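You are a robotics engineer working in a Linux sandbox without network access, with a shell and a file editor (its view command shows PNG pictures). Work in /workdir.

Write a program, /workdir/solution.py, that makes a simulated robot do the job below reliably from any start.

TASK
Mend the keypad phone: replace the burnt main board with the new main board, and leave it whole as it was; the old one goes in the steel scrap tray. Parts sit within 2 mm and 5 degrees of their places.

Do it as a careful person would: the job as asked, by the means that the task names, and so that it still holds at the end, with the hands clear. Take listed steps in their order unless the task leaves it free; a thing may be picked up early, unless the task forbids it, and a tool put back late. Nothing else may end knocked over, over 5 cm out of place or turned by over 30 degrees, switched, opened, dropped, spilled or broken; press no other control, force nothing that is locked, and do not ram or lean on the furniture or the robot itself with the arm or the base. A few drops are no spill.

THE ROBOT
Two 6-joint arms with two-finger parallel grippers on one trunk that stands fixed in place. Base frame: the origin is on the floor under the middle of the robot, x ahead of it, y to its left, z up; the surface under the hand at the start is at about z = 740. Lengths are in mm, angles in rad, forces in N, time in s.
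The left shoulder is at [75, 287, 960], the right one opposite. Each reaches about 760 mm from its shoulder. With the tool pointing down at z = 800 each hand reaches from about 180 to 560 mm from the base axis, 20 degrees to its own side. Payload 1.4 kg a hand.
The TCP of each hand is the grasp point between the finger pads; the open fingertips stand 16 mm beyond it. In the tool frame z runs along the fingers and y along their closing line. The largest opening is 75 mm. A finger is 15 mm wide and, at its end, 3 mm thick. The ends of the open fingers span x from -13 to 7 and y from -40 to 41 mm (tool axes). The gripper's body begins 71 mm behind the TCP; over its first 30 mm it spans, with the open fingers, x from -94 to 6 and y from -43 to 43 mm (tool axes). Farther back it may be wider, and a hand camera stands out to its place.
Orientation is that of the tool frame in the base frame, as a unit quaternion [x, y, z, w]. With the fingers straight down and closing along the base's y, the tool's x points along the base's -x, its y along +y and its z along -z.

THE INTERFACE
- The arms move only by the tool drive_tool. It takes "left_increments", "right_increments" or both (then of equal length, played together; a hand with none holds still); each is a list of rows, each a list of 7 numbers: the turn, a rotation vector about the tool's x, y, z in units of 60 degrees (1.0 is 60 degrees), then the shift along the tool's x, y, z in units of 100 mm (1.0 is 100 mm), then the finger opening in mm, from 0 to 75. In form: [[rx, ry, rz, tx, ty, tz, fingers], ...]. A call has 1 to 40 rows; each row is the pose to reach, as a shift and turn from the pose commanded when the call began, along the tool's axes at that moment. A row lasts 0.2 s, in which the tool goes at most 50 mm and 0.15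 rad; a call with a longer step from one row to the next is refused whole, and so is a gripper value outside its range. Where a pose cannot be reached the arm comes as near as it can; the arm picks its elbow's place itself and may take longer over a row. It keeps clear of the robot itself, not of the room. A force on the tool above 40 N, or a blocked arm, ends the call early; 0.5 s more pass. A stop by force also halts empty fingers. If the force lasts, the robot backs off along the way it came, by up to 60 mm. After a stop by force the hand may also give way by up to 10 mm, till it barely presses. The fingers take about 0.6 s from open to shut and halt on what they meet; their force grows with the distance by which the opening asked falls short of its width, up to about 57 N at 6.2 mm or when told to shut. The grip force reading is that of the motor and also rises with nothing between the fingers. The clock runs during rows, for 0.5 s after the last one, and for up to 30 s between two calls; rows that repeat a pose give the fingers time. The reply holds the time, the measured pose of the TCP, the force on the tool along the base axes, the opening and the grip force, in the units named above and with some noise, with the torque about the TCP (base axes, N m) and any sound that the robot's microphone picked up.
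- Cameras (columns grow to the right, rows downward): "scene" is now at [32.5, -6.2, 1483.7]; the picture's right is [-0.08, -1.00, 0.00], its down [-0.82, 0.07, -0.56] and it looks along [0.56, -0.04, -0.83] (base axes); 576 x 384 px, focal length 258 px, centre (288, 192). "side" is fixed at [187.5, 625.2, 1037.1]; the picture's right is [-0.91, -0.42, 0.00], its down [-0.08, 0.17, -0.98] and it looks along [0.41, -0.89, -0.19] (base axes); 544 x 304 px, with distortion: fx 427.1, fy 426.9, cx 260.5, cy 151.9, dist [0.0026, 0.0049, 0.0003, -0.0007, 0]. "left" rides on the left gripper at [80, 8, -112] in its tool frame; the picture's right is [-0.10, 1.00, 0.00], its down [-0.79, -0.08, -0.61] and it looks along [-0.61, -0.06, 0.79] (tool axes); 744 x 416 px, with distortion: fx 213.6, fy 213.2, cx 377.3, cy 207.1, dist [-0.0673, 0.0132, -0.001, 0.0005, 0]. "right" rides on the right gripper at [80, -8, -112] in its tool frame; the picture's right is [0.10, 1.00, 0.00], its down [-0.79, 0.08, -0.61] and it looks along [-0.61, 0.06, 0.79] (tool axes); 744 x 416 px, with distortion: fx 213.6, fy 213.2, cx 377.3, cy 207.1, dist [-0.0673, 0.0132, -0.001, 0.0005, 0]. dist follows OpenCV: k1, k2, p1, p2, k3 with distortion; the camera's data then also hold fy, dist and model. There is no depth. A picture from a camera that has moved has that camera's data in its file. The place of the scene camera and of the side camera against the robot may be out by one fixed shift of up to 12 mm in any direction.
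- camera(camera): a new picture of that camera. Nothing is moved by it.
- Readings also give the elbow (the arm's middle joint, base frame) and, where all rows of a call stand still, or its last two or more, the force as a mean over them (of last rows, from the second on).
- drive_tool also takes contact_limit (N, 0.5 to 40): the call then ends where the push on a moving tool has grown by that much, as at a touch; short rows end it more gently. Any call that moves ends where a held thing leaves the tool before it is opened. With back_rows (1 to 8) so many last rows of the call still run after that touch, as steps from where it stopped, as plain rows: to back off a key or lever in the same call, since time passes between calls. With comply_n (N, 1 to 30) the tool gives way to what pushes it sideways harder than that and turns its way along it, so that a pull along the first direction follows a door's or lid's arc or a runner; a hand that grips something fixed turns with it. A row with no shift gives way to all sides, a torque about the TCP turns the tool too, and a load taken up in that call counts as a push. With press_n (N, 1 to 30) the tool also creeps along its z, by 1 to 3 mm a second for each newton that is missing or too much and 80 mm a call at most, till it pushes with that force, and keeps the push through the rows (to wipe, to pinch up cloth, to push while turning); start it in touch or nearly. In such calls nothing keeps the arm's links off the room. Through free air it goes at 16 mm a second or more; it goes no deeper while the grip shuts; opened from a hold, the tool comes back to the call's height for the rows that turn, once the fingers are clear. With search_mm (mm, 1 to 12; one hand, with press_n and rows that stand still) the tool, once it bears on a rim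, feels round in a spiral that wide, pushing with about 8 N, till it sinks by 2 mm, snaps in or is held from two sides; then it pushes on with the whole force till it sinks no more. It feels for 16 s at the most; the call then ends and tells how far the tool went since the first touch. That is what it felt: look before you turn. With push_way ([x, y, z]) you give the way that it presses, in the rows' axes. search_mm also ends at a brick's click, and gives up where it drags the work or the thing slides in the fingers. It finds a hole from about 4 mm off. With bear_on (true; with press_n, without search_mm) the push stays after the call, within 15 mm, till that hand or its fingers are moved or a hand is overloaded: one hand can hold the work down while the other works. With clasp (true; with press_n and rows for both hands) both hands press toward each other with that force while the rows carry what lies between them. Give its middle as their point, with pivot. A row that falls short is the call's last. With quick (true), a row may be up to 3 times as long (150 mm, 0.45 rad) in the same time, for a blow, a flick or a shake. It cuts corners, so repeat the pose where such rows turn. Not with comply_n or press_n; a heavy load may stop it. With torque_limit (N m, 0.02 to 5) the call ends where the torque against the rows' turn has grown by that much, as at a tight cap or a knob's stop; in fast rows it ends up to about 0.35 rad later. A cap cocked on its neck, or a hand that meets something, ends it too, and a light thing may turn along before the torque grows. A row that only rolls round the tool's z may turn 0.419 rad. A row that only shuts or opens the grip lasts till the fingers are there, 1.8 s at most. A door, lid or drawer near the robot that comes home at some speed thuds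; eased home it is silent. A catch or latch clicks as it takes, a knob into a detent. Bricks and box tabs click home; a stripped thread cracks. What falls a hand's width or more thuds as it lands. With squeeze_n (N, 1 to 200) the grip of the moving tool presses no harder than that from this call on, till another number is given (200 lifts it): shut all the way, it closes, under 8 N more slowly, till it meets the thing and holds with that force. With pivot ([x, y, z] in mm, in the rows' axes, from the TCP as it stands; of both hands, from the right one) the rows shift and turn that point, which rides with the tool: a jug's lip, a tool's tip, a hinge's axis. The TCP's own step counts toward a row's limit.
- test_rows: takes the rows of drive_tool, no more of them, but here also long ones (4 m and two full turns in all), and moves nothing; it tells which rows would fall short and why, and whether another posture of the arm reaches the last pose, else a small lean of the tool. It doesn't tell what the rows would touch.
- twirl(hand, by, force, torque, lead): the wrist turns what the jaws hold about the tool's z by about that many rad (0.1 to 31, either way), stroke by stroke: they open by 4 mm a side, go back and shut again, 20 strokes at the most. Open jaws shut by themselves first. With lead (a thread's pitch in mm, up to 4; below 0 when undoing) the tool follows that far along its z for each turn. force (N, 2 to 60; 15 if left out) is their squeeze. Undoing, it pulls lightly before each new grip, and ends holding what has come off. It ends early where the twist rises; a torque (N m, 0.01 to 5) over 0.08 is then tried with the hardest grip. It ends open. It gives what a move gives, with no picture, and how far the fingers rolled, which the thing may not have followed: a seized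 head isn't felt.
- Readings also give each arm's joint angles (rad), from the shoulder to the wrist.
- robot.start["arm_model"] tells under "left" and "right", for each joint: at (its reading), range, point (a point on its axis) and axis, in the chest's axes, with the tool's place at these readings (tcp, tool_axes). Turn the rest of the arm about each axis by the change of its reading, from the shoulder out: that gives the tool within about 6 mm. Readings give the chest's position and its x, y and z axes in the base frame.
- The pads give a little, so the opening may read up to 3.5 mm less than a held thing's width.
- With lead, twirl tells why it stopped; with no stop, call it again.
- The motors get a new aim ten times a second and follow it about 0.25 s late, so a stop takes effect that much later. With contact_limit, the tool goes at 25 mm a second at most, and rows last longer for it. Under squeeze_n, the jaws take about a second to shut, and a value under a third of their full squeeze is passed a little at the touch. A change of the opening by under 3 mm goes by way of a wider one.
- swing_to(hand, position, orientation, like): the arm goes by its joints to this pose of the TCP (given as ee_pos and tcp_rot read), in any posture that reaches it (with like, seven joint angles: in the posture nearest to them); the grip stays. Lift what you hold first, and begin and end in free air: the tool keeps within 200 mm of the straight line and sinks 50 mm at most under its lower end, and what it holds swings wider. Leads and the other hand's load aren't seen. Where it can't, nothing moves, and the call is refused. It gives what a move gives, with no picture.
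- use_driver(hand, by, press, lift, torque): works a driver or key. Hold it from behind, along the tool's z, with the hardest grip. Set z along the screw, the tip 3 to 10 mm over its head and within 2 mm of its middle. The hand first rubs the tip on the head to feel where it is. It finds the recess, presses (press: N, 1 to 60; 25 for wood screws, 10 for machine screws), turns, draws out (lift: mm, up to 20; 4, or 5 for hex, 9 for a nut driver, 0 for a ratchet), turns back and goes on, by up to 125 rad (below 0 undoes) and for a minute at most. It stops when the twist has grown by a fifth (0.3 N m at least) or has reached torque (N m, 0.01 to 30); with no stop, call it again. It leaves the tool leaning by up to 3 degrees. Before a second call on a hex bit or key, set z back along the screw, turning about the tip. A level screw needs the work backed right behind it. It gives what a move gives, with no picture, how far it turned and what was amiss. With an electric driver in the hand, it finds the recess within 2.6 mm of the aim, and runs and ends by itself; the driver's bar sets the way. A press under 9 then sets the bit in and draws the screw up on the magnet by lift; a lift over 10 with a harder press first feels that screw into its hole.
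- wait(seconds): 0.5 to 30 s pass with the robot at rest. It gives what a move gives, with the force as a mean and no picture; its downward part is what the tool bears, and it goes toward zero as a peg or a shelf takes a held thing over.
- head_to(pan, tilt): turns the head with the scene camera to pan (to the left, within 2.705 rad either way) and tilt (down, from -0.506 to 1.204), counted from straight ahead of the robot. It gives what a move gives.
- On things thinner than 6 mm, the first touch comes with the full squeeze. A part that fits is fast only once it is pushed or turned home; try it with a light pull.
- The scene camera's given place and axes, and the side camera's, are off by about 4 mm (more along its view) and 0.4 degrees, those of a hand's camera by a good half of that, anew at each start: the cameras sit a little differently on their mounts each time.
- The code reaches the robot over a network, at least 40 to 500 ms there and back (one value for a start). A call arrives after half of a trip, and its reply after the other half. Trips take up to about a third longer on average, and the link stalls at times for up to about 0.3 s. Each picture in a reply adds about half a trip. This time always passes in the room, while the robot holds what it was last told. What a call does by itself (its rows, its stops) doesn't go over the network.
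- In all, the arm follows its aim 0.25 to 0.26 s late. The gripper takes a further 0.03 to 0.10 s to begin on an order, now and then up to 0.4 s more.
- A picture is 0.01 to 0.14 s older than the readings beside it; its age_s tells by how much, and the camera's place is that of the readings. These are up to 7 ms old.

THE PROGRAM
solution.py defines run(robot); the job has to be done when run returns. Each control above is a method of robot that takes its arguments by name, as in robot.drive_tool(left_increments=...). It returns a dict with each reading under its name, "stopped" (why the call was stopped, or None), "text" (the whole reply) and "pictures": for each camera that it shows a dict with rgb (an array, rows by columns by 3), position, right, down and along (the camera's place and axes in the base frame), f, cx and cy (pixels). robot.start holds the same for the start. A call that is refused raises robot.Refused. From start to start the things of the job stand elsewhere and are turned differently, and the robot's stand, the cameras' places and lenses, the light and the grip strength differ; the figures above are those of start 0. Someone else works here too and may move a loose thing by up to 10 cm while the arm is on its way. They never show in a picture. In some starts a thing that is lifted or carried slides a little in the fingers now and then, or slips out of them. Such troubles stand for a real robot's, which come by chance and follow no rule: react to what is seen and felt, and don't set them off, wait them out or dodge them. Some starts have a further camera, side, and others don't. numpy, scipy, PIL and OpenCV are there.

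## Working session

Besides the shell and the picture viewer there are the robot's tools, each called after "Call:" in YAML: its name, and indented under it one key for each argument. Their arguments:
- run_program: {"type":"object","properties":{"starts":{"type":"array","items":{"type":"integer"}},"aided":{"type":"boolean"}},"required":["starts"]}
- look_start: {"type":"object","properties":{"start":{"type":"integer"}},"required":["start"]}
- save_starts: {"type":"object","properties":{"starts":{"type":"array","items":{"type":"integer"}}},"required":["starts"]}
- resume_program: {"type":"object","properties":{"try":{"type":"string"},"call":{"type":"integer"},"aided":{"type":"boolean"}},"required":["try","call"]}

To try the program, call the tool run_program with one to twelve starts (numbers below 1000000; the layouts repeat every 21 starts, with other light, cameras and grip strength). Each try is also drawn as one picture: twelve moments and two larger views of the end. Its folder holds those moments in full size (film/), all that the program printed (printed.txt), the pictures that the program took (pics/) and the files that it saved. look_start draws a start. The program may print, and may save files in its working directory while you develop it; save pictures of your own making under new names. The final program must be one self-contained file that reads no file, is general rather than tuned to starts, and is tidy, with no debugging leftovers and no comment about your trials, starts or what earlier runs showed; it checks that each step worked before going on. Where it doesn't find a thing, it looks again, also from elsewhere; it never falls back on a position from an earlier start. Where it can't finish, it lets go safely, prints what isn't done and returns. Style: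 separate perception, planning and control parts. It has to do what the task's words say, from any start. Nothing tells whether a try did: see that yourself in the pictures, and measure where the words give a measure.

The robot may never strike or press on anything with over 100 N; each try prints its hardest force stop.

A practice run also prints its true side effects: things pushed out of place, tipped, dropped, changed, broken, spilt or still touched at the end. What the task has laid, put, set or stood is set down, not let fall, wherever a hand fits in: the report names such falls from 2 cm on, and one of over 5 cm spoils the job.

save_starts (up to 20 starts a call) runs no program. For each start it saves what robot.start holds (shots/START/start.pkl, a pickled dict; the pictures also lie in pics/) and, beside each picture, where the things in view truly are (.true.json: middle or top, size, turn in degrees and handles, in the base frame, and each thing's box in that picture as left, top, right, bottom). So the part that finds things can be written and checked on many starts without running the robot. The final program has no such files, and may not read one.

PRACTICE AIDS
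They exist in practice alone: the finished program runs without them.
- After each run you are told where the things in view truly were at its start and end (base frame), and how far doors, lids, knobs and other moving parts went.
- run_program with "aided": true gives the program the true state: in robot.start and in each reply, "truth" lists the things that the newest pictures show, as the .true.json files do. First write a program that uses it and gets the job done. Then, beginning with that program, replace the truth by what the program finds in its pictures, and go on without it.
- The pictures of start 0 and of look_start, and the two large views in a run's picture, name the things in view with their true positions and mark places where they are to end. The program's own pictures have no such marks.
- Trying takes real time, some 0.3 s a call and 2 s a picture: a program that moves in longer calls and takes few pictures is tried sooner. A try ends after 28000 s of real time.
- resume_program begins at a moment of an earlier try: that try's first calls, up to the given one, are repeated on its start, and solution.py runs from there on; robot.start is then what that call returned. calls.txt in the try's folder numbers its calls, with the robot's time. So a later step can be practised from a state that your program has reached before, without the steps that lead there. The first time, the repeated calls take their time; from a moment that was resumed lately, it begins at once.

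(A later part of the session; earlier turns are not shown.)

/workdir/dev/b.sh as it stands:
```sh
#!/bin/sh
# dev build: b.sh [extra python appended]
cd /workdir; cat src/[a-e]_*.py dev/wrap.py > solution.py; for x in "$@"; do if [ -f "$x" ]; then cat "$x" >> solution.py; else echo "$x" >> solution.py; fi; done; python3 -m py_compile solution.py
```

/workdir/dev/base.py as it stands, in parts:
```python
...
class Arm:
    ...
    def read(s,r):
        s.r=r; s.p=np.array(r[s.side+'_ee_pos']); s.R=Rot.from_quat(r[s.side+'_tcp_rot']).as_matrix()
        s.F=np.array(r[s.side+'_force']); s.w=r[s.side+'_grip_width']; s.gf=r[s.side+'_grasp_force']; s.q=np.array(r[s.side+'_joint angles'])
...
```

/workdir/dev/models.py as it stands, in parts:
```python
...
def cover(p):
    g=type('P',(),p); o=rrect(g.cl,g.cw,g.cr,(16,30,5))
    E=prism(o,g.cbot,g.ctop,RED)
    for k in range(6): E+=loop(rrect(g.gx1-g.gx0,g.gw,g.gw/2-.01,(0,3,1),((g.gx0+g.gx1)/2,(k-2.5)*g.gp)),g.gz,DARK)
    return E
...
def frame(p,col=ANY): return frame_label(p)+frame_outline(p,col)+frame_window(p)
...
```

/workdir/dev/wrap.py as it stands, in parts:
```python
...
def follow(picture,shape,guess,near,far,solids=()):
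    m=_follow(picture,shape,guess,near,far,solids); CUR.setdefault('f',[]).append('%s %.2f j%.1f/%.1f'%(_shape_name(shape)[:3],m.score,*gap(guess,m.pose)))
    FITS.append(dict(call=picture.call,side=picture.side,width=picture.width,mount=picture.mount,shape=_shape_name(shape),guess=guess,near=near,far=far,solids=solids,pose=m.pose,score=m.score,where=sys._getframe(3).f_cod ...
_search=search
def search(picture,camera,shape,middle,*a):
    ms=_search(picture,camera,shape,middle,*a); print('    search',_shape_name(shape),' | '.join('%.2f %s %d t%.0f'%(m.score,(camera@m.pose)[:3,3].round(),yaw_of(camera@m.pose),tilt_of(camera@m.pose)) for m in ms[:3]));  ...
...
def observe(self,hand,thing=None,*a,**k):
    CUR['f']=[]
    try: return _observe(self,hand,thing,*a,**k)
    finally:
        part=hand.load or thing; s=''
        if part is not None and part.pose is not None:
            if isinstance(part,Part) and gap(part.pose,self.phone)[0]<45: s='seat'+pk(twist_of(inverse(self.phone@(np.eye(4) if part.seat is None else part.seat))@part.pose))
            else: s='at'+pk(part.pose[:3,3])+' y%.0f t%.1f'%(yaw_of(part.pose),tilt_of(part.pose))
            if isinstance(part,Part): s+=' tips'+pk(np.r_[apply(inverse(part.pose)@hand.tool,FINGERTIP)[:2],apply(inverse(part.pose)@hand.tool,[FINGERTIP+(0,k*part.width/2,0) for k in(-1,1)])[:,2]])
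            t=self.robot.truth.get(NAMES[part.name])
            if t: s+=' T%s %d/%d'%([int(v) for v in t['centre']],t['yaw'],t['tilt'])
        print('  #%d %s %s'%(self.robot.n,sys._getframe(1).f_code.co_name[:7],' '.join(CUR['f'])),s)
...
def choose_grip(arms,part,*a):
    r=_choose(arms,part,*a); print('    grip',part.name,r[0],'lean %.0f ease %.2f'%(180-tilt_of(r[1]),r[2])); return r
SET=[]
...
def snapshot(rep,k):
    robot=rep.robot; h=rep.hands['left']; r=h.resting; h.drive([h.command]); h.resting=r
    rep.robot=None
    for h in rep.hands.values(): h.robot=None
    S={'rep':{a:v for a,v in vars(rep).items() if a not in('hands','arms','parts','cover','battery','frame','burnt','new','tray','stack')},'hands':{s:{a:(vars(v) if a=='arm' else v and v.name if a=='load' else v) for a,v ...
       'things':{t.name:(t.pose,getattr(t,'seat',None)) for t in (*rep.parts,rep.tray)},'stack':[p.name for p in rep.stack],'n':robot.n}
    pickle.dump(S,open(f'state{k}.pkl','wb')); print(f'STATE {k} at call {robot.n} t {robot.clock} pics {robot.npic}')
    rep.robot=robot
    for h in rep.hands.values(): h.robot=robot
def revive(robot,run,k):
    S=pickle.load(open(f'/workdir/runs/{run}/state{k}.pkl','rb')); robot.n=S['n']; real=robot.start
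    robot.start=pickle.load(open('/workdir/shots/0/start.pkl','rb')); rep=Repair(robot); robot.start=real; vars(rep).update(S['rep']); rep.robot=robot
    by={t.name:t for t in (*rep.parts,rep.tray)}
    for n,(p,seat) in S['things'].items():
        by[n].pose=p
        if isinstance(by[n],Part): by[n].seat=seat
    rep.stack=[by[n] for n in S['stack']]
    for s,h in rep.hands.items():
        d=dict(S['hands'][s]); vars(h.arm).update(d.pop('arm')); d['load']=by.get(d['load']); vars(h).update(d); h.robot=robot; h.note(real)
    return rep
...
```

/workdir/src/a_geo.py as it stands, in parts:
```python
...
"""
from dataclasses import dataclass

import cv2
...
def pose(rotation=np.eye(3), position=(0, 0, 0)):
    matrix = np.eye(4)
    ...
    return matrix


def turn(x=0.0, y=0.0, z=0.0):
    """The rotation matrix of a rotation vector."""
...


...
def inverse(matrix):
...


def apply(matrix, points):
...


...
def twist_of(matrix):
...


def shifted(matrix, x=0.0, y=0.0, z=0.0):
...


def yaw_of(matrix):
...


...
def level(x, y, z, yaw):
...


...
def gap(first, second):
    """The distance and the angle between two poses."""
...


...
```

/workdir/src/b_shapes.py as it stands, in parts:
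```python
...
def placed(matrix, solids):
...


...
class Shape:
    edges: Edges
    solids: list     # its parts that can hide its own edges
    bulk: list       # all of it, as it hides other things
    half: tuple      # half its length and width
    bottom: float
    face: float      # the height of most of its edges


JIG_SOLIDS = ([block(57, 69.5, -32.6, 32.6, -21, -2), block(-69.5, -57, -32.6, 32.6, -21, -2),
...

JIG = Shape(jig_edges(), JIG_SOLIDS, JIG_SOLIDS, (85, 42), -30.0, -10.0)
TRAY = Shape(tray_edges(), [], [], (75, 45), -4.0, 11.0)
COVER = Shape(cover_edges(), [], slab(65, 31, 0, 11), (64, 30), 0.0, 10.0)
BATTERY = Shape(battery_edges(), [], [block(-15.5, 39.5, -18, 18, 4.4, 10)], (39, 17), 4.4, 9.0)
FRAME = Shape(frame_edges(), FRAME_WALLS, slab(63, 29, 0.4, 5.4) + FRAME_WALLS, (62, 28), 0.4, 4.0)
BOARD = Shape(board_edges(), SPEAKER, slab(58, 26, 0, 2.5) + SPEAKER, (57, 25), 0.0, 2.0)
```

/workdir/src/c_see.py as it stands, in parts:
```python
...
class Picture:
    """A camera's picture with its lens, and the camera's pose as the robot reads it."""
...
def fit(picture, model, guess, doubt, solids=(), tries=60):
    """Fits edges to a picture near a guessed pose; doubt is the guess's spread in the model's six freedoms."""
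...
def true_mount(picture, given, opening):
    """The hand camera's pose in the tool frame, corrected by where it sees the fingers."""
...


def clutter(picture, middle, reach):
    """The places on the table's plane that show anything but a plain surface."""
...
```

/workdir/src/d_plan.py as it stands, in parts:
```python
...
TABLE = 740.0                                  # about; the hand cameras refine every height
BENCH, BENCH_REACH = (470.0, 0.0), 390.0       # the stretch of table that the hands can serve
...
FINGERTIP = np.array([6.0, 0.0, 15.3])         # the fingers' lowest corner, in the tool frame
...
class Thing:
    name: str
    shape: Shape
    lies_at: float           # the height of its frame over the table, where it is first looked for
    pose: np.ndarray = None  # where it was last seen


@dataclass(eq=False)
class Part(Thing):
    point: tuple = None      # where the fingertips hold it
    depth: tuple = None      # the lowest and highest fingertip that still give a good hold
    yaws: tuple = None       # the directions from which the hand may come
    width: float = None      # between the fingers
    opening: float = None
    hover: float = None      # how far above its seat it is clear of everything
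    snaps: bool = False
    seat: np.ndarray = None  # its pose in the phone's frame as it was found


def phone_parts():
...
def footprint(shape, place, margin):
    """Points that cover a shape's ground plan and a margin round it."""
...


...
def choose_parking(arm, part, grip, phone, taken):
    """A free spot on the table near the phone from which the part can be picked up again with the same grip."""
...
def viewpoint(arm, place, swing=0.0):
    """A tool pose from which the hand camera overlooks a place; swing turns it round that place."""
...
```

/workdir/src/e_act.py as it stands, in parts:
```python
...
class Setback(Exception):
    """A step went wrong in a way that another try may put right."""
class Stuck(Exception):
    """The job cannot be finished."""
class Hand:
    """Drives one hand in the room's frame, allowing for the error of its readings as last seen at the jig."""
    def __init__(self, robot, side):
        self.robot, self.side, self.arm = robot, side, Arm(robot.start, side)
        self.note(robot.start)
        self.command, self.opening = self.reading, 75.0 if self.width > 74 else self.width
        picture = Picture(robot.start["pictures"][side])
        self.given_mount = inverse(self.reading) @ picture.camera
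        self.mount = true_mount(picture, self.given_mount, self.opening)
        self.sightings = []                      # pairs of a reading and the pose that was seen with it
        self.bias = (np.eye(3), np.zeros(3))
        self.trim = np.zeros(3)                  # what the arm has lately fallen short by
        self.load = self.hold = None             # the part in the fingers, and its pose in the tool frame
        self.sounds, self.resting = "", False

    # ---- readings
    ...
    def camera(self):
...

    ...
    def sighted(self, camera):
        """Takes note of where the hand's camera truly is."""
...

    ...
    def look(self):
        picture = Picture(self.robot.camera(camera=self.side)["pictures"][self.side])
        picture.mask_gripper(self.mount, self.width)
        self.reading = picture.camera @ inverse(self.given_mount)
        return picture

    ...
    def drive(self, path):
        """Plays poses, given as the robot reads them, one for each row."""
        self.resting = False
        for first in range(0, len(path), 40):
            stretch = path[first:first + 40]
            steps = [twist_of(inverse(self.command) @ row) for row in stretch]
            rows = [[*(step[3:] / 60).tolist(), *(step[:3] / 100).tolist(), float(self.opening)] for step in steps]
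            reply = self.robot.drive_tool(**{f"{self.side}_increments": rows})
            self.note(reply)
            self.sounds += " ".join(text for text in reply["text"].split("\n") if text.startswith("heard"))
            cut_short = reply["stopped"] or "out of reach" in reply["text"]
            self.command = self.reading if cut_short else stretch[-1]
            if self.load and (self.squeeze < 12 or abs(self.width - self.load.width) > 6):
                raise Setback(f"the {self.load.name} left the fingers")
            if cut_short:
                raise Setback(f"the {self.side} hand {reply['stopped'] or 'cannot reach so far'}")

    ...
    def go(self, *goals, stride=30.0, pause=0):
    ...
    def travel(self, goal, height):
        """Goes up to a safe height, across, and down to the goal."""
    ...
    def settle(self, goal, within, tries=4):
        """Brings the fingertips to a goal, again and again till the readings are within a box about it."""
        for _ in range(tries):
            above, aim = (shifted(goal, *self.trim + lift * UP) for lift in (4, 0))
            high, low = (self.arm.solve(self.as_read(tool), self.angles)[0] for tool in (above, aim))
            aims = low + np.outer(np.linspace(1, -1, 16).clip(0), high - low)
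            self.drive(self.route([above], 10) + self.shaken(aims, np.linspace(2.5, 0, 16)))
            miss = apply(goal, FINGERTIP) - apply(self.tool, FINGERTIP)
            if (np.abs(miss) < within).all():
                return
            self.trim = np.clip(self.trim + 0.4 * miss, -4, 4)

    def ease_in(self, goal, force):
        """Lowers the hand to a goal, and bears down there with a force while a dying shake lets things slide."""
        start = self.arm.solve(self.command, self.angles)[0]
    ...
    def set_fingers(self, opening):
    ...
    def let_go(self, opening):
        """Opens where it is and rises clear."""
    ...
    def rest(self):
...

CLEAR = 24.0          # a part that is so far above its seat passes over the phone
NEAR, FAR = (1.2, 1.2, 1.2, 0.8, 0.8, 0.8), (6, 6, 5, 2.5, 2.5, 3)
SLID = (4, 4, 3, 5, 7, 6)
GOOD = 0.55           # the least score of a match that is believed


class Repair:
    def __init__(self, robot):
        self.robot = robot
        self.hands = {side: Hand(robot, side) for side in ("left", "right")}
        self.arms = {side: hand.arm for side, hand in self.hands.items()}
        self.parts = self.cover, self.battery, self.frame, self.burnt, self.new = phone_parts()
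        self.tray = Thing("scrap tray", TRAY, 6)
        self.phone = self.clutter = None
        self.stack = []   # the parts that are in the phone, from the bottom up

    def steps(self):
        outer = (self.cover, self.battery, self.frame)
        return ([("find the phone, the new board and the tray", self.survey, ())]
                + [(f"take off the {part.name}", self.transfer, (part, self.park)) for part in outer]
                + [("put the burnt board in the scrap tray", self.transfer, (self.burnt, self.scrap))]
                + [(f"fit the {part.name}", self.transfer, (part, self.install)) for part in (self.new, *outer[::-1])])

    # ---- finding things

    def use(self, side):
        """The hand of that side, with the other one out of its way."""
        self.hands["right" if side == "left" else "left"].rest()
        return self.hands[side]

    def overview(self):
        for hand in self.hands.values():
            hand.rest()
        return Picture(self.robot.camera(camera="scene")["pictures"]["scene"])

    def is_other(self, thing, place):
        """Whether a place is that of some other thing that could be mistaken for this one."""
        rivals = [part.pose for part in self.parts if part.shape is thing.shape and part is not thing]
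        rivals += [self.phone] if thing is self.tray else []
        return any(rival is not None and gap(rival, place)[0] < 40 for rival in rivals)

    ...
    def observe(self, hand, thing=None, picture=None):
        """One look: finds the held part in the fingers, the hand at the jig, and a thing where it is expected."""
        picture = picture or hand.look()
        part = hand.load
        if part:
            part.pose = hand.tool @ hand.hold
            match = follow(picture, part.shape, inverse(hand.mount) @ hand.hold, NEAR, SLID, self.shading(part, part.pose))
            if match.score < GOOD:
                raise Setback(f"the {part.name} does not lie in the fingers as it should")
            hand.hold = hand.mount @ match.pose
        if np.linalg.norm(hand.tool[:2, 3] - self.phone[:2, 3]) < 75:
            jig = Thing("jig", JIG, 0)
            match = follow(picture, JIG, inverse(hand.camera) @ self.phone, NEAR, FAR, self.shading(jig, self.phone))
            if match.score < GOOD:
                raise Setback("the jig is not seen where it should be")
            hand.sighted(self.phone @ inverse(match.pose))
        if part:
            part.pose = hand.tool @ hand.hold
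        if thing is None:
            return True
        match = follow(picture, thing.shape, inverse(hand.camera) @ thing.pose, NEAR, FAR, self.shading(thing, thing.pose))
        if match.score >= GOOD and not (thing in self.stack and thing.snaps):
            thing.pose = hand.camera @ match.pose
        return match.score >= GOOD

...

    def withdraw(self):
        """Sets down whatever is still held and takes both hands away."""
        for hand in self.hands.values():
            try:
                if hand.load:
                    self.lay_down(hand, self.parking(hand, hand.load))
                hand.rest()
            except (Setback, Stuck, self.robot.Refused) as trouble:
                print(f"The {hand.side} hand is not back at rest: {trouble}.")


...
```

```bash
cd /workdir; cp -r src src_v1; python3 - <<'E'
import re
def sub(f,a,b,n=1):
    s=open(f).read(); assert s.count(a)>=1,(f,a); assert n!=1 or s.count(a)==1,(f,a,s.count(a)); open(f,'w').write(s.replace(a,b))
f='src/b_shapes.py'
sub(f,"    face: float      # the height of most of its edges\n","    face: float      # the height of most of its edges\n    least: float     # the least score of a match that is believed\n")
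sub(f,"-30.0, -10.0)","-30.0, -10.0, 0.5)")
sub(f,"-4.0, 11.0)","-4.0, 11.0, 0.42)")
sub(f,"0.0, 10.0)","0.0, 10.0, 0.7)")
sub(f,"4.4, 9.0)","4.4, 9.0, 0.7)")
sub(f,"0.4, 4.0)","0.4, 4.0, 0.55)")
sub(f,"0.0, 2.0)","0.0, 2.0, 0.48)")
f='src/d_plan.py'
sub(f,"    seat: np.ndarray = None  # its pose in the phone's frame as it was found\n","")
sub(f,"    pose: np.ndarray = None  # where it was last seen\n","    pose: np.ndarray = None  # where it was last seen\n    lost: bool = False       # whether it has been missed there since\n")
f='src/e_act.py'
sub(f,"""        self.given_mount = inverse(self.reading) @ picture.camera
        self.mount = true_mount(picture, self.given_mount, self.opening)
""","""        self.mount = true_mount(picture, inverse(self.reading) @ picture.camera, self.opening)
""")
sub(f,"        self.reading = picture.camera @ inverse(self.given_mount)\n","")
sub(f,"""        self.sounds, self.resting = "", False
""","""        self.snapped = False                     # whether a catch was last heard to take rather than to let go
        self.resting = False
""")
sub(f,"""            self.sounds += " ".join(text for text in reply["text"].split("\\n") if text.startswith("heard"))
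""","""            for sound in re.findall("snap|pop", " ".join(re.findall("heard.*", reply["text"]))):
                self.snapped = sound == "snap"
""")
sub(f,"""            if (np.abs(miss) < within).all():
                return
            self.trim = np.clip(self.trim + 0.4 * miss, -4, 4)
""","""            self.trim = np.clip(self.trim + 0.4 * miss, -4, 4)
            if (np.abs(miss) < within).all():
                return
""")
sub('src/a_geo.py',"from dataclasses import dataclass\n","import re\nfrom dataclasses import dataclass, replace\n")
s=open(f).read()
i=s.index("CLEAR = 24.0"); j=s.index("    def withdraw(self):")
new='''CLEAR = 24.0          # a part that is so far above its seat passes over the phone
NEAR, FAR = (1.2, 1.2, 1.2, 0.8, 0.8, 0.8), (6, 6, 5, 2.5, 2.5, 3)
SLID = (4, 4, 3, 5, 7, 6)
AIMS = [(0, 0)] * 3 + [(0.8, 0), (0, 0.8), (-0.8, 0), (0, -0.8), (0, 0), (0.8, 0.8), (-0.8, -0.8), (0.8, -0.8), (-0.8, 0.8)]


class Repair:
    def __init__(self, robot):
        self.robot = robot
        self.hands = {side: Hand(robot, side) for side in ("left", "right")}
        self.arms = {side: hand.arm for side, hand in self.hands.items()}
        self.hand = self.hands["left"]   # the one at work
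        self.parts = self.cover, self.battery, self.frame, self.burnt, self.new = phone_parts()
        self.tray = Thing("scrap tray", TRAY, 6)
        self.phone = self.clutter = None

    def steps(self):
        outer = (self.cover, self.battery, self.frame)
        return ([("find the phone, the new board and the tray", self.survey, ())]
                + [(f"take off the {part.name}", self.transfer, (part, self.park)) for part in outer]
                + [("put the burnt board in the scrap tray", self.transfer, (self.burnt, self.scrap))]
                + [(f"fit the {part.name}", self.transfer, (part, self.install)) for part in (self.new, *outer[::-1])])

    # ---- finding things

    def use(self, side):
        """Takes the hand of that side for the work, with the other one out of its way."""
        self.hands["right" if side == "left" else "left"].rest()
        self.hand = self.hands[side]
        return self.hand

    def overview(self):
        for hand in self.hands.values():
            hand.rest()
        return Picture(self.robot.camera(camera="scene")["pictures"]["scene"])

    def is_other(self, thing, place):
        """Whether a place is that of some other thing that could be mistaken for this one."""
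        rivals = [part.pose for part in self.parts if part.shape is thing.shape and part is not thing]
        rivals += [self.phone] if thing is self.tray else []
        return any(rival is not None and gap(rival, place)[0] < 40 for rival in rivals)

    def spot(self, picture, thing, height):
        """Where the scene camera shows a thing, the likeliest place first."""
        matches = search(picture, picture.camera, thing.shape, (*BENCH, TABLE + height), BENCH_REACH, 3.0, (3, 3, 3, 0.5, 0.5, 2))
        places = [picture.camera @ match.pose for match in matches if match.score > 0.35]
        return [level(*place[:2, 3], TABLE + height, yaw_of(place)) for place in places if not self.is_other(thing, place)]

    def survey(self):
        picture = self.overview()
        self.clutter = clutter(picture, (*BENCH, TABLE), BENCH_REACH)
        for place in self.spot(picture, self.cover, self.cover.lies_at):
            self.phone = place
            side = choose_grip(self.arms, self.cover, [place])[0]
            if self.find_jig(self.use(side), closed=True):
                break
        else:
            raise Stuck("the keypad phone is not to be found")
        for part in (self.burnt, self.frame, self.battery, self.cover):
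            part.pose = self.phone
        for thing in (self.new, self.tray):
            thing.pose = next(iter(self.spot(picture, thing, thing.lies_at)), None)
            if thing.pose is None:
                self.locate(thing)

    def find_jig(self, hand, closed=False):
        """Shows a hand the jig from above, which tells how far its readings are off."""
        shape = replace(JIG, solids=JIG.solids + COVER.bulk)
        for swing in (0, 25, -25):
            view = viewpoint(hand.arm, self.phone[:3, 3], swing)
            if view is None:
                continue
            hand.travel(view, TABLE + 110)
            picture = hand.look()
            match = search(picture, hand.camera, shape, self.phone[:3, 3], 70, 2.0, (4, 4, 8, 2.5, 2.5, 2))[0]
            if match.score < JIG.least:
                continue
            ways = [match.pose, match.pose @ pose(turn(z=180))]
            if closed:
                scores = [fit(picture, COVER.edges, way, NEAR).score for way in ways]
                if max(scores) < COVER.least:
                    continue
                found = ways[np.argmax(scores)]
                if gap(hand.camera @ found, self.phone)[1] > 90:
                    self.phone = self.phone @ pose(turn(z=180))
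            found = min(ways, key=lambda way: gap(hand.camera @ way, self.phone)[1])
            hand.sighted(self.phone @ inverse(found))
            return True
        return False

    def shading(self, thing, place):
        """The solids that may hide a thing at a place, in its own frame."""
        solids = list(thing.shape.solids)
        for part in self.parts:
            if part is not thing and part.pose is not None and gap(part.pose, place)[0] < 150:
                solids += placed(inverse(place) @ part.pose, part.shape.solids if isinstance(thing, Part) else part.shape.bulk)
        return solids

    def observe(self, hand, thing=None, picture=None):
        """One look: finds the held part in the fingers, the hand at the jig, and a thing where it is expected."""
        picture = picture or hand.look()
        part = hand.load
        if part:
            part.pose = hand.tool @ hand.hold
            match = follow(picture, part.shape, inverse(hand.mount) @ hand.hold, NEAR, SLID, self.shading(part, part.pose))
            if match.score < part.shape.least:
                raise Setback(f"the {part.name} does not lie in the fingers as it should")
            hand.hold = hand.mount @ match.pose
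        if np.linalg.norm(hand.tool[:2, 3] - self.phone[:2, 3]) < 75:
            jig = Thing("jig", JIG, 0)
            match = follow(picture, JIG, inverse(hand.camera) @ self.phone, NEAR, FAR, self.shading(jig, self.phone))
            if match.score < JIG.least:
                hand.sightings = []
                raise Setback("the jig is not seen where it should be")
            hand.sighted(self.phone @ inverse(match.pose))
        if part:
            part.pose = hand.tool @ hand.hold
        if thing:
            match = follow(picture, thing.shape, inverse(hand.camera) @ thing.pose, NEAR, FAR, self.shading(thing, thing.pose))
            thing.lost = match.score < thing.shape.least
            if thing.lost:
                raise Setback(f"the {thing.name} is not seen where it should be")
            thing.pose = hand.camera @ match.pose

    def look_round(self, hand, thing, place):
        """Searches the hand's picture for a thing near a place."""
        picture = hand.look()
        matches = [match for height in (3 - thing.shape.bottom, 30)
                   for match in search(picture, hand.camera, thing.shape, (*place[:2, 3], TABLE + height), 130, 1.6, (3, 3, 8, 4, 4, 3))
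                   if match.score >= thing.shape.least and not self.is_other(thing, hand.camera @ match.pose)]
        if matches:
            thing.pose, thing.lost = hand.camera @ max(matches, key=lambda match: match.score).pose, False
        return bool(matches)

    def locate(self, thing, side=None):
        """Looks for a thing round where it was, then where the scene camera suggests, then all along the bench."""
        def places():
            if thing.pose is not None:
                yield thing.pose, 0
            yield from ((place, 0) for place in self.spot(self.overview(), thing, 3 - thing.shape.bottom)[:2])
            if thing.pose is not None:
                yield from ((thing.pose, swing) for swing in (30, -30))
            yield from ((pose(position=(x, y, TABLE)), 0) for y in (200, 0, -200) for x in (380, 560))

        for place, swing in places():
            for choice in (side, "left" if place[1, 3] > 0 else "right"):
                view = viewpoint(self.arms[choice], place[:3, 3], swing) if choice else None
                if view is not None:
                    self.use(choice).travel(view, TABLE + 110)
                    if self.look_round(self.hand, thing, place):
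                        return
                    break
        raise Stuck(f"the {thing.name} is not to be found")

    def misfit(self, part):
        """How far a part is from its seat: shifts and turns in the phone's frame."""
        return twist_of(inverse(self.phone) @ part.pose)

    def is_seated(self, part, slack=1.0):
        off = self.misfit(part) / slack
        lifted_edge = off[2] + np.abs(np.radians(off[3:5])) @ part.shape.half[::-1]
        return (np.abs(off[:2]) < 1.6).all() and abs(off[5]) < 2.5 and off[2] < 0.8 and lifted_edge < 1.5

    def is_home(self, part):
        """Whether a part was last seen in its seat and, if it has catches, heard to snap in."""
        return self.hand.snapped and self.is_seated(part, 2.0) if part.snaps else self.is_seated(part)

    # ---- moving parts

    def transfer(self, part, put):
        """Picks a part up and puts it somewhere; after a setback it is looked for and taken afresh."""
        self.hand.snapped = False
        for attempt in range(10):
            try:
                if attempt:
                    self.recover(part)
                    if put == self.install and self.is_seated(part, 2.5):
                        self.inspect(part, self.plan(part, put))
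                        if self.is_home(part):
                            return
                self.pick(part, self.plan(part, put))
                put(self.hand, part)
                return
            except Setback as setback:
                print(f"Setback: {setback}.")
        raise Stuck(f"the {part.name} could not be handled")

    def plan(self, part, put):
        """Chooses the hand and the grip for a part."""
        fine = [part.pose] + ([self.phone] if put == self.install else [])
        side, grip, ease = choose_grip(self.arms, part, fine, [self.in_tray()] if put == self.scrap else [])
        if ease < 0.3:
            raise Stuck(f"the {part.name} lies out of reach")
        if not self.use(side).sightings and not self.find_jig(self.hand):
            raise Stuck(f"the {side} hand cannot see the jig")
        return grip

    def recover(self, part):
        """Frees the hand, and finds the part and whatever else has been missed."""
        hand = self.hand
        if hand.load:
            self.lay_down(hand, self.parking(hand, part))
        elif not hand.resting:
            hand.let_go(part.opening)
        for thing in [self.tray] * self.tray.lost + [part]:
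            self.locate(thing, hand.side)

    def inspect(self, part, grip):
        """Looks at a part from just above its grip."""
        self.hand.opening = part.opening
        self.hand.travel(shifted(part.pose @ grip, z=34), TABLE + 75)
        self.observe(self.hand, part)

    def pick(self, part, grip):
        hand = self.hand
        self.inspect(part, grip)
        seated = self.is_seated(part, 2.0)
        for _ in range(6):
            part.pose = self.phone if seated else part.pose
            hand.settle(part.pose @ grip, (2, 2, 0.9))
            self.observe(hand, part)
            part.pose = self.phone if seated else part.pose
            if self.straddles(hand, part, grip):
                break
        else:
            raise Setback(f"the fingers do not settle round the {part.name}")
        hand.set_fingers(part.width - 9)
        if hand.squeeze < 12 or abs(hand.width - part.width) > 1.8:
            raise Setback(f"the fingers missed the {part.name}")
        hand.load, hand.hold = part, inverse(hand.tool) @ part.pose
        self.lift(hand, part)

    def straddles(self, hand, part, grip):
        """Whether both fingertips stand where closing them gives a good hold."""
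        tool = inverse(part.pose) @ hand.tool
        tips = apply(tool, [FINGERTIP + (0, side * part.width / 2, 0) for side in (-1, 1)])
        aside = np.abs(tips.mean(0) - apply(grip, FINGERTIP))[:2].max()
        return aside < 3 and gap(tool, grip)[1] < 3 and part.depth[0] <= tips[:, 2].min() and tips[:, 2].max() <= part.depth[1]

    def lift(self, hand, part):
        start = hand.tool
        for pull in (CLEAR + 4, 50):
            hand.go(shifted(start, z=pull), stride=2.5, pause=1)
            if hand.tool[2, 3] > start[2, 3] + 12:
                break
        else:
            hand.load = None
            raise Setback(f"the {part.name} does not come free")
        self.observe(hand)

    def carry(self, hand, place):
        """Takes the held part over the phone's height to a place."""
        tool = place @ inverse(hand.hold)
        hand.travel(tool, tool[2, 3] + self.phone[2, 3] + CLEAR - place[2, 3])

    def lay_down(self, hand, place):
        part = hand.load
        self.carry(hand, shifted(place, z=18))
        hand.go(shifted(place @ inverse(hand.hold), z=-11), stride=4)
        hand.let_go(part.opening)

    def parking(self, hand, part):
        taken = [self.clutter] + [footprint(thing.shape, thing.pose, 10) for thing in (*self.parts, self.tray) if thing is not part]
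        spot = choose_parking(hand.arm, part, inverse(hand.hold), self.phone, np.concatenate(taken))
        if spot is None:
            raise Stuck(f"there is no room for the {part.name}")
        return spot

    def park(self, hand, part):
        self.lay_down(hand, self.parking(hand, part))
        self.observe(hand, part)

    def in_tray(self):
        """The burnt board's place in the tray, turned as it was in the phone."""
        yaw = yaw_of(self.phone) + (yaw_of(self.tray.pose) - yaw_of(self.phone) + 90) % 180 - 90
        return level(*self.tray.pose[:3, 3], yaw)

    def scrap(self, hand, part):
        self.carry(hand, shifted(self.in_tray(), z=45))
        try:
            self.observe(hand, self.tray)
        except Setback:
            if not (self.tray.lost and self.look_round(hand, self.tray, self.tray.pose)):
                raise
        self.lay_down(hand, self.in_tray())
        picture = hand.look()
        for thing in (part, self.tray):
            self.observe(hand, thing, picture)
        corners = apply(inverse(self.tray.pose), footprint(part.shape, part.pose, 0))
        if (np.abs(corners) > (*TRAY.half, 10)).any():
            raise Setback("the burnt board does not lie flat in the tray")

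    def install(self, hand, part):
        self.carry(hand, shifted(self.phone, z=CLEAR + 4))
        self.observe(hand)
        hand.snapped = False
        for aim in AIMS:
            seat = self.phone @ pose(position=(*aim, 0))
            self.line_up(hand, part, shifted(seat, z=part.hover))
            for force in (3, 7):
                hand.ease_in(seat @ inverse(hand.hold), force)
                self.observe(hand)
                if self.is_home(part) or np.abs(self.misfit(part)[:2]).max() > 1.6:
                    break
            if self.is_home(part):
                break
            hand.go(shifted(hand.tool, z=part.hover + 4), stride=5)
        else:
            raise Setback(f"the {part.name} does not go into its seat")
        hand.let_go(part.opening)
        self.observe(hand, part)
        if not self.is_home(part):
            raise Setback(f"the {part.name} is not in its seat")

    def line_up(self, hand, part, place):
        for _ in range(3):
            hand.settle(place @ inverse(hand.hold), (1.0, 1.0, 2.5))
            self.observe(hand)
            off = twist_of(inverse(place) @ part.pose)
            if np.abs(off[:2]).max() < 1.2 and np.abs(off[3:]).max() < 1.0:
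                return

'''
open(f,'w').write(s[:i]+new+s[j:])
sub(f,"""            if self.load and (self.squeeze < 12 or abs(self.width - self.load.width) > 6):
                raise Setback(f"the {self.load.name} left the fingers")
""","""            if self.load:
                part = self.load
                part.pose = self.tool @ self.hold
                if self.squeeze < 12 or abs(self.width - part.width) > 6:
                    self.load = None
                    raise Setback(f"the {part.name} left the fingers")
""")
sub(f,"""            part.pose = hand.tool @ hand.hold
            match = follow(picture, part.shape""","""            match = follow(picture, part.shape""")
f='dev/wrap.py'
sub(f,"inverse(self.phone@(np.eye(4) if part.seat is None else part.seat))@part.pose","inverse(self.phone)@part.pose")
sub(f,"if a not in('hands',","if a not in('hand','hands',")
sub(f,"'stack':[p.name for p in rep.stack],","'side':rep.hand.side,")
sub(f,"        if isinstance(by[n],Part): by[n].seat=seat\n","")
sub(f,"    rep.stack=[by[n] for n in S['stack']]\n","    rep.hand=rep.hands[S.get('side','left')]\n")
sub(f,"sys._getframe(3).f_code.co_name","sys._getframe(3).f_code.co_name")
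E
sed -i "s/    grip',part.name/    grip',part.name/" dev/wrap.py; dev/b.sh; grep -n "snapped" src/e_act.py
```

```text
26:        self.snapped = False                     # whether a catch was last heard to take rather than to let go
75:                self.snapped = sound == "snap"
324:        return self.hand.snapped and self.is_seated(part, 2.0) if part.snaps else self.is_seated(part)
330:        self.hand.snapped = False
454:        hand.snapped = False
```

```bash
cd /workdir; cat > dev/sub.py <<'E'
def sub(f,a,b):
    f='/workdir/'+f; s=open(f).read(); assert s.count(a)==1,(f,a,s.count(a)); open(f,'w').write(s.replace(a,b))
E
python3 - <<'E'
exec(open('dev/sub.py').read())
f='src/e_act.py'
sub(f,"        self.snapped = False                     # whether a catch was last heard to take rather than to let go\n","")
sub(f,"""            for sound in re.findall("snap|pop", " ".join(re.findall("heard.*", reply["text"]))):
                self.snapped = sound == "snap"
""","")
sub(f,"""                part.pose = self.tool @ self.hold
""","""                part.pose = self.tool @ self.hold
                for sound in re.findall("snap|pop", " ".join(re.findall("heard.*", reply["text"]))):
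                    part.snapped = sound == "snap"
""")
sub(f,"return self.hand.snapped and","return part.snapped and")
sub(f,"        self.hand.snapped = False\n","")
sub(f,"        hand.snapped = False\n","        part.snapped = False\n")
sub('src/d_plan.py',"    snaps: bool = False\n","    snaps: bool = False      # whether catches hold it in its seat\n    snapped: bool = False    # whether they were last heard to take rather than to let go\n")
sub(f,"""        seated = self.is_seated(part, 2.0)
        for _ in range(6):
            part.pose = self.phone if seated else part.pose
            hand.settle(part.pose @ grip, (2, 2, 0.9))
            self.observe(hand, part)
            part.pose = self.phone if seated else part.pose
            if self.straddles(hand, part, grip):
                break
""","""        for _ in range(7):
            if self.is_seated(part, 2.0):
                part.pose = self.phone
            if self.straddles(hand, part, grip):
                break
            hand.settle(part.pose @ grip, (2, 2, 0.9))
            self.observe(hand, part)
""")
sub(f,"""        try:
            self.observe(hand, self.tray)
        except Setback:
            if not (self.tray.lost and self.look_round(hand, self.tray, self.tray.pose)):
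                raise
""","""        self.observe(hand, self.tray)
""")
E
dev/b.sh
```

```text
(no output)
```

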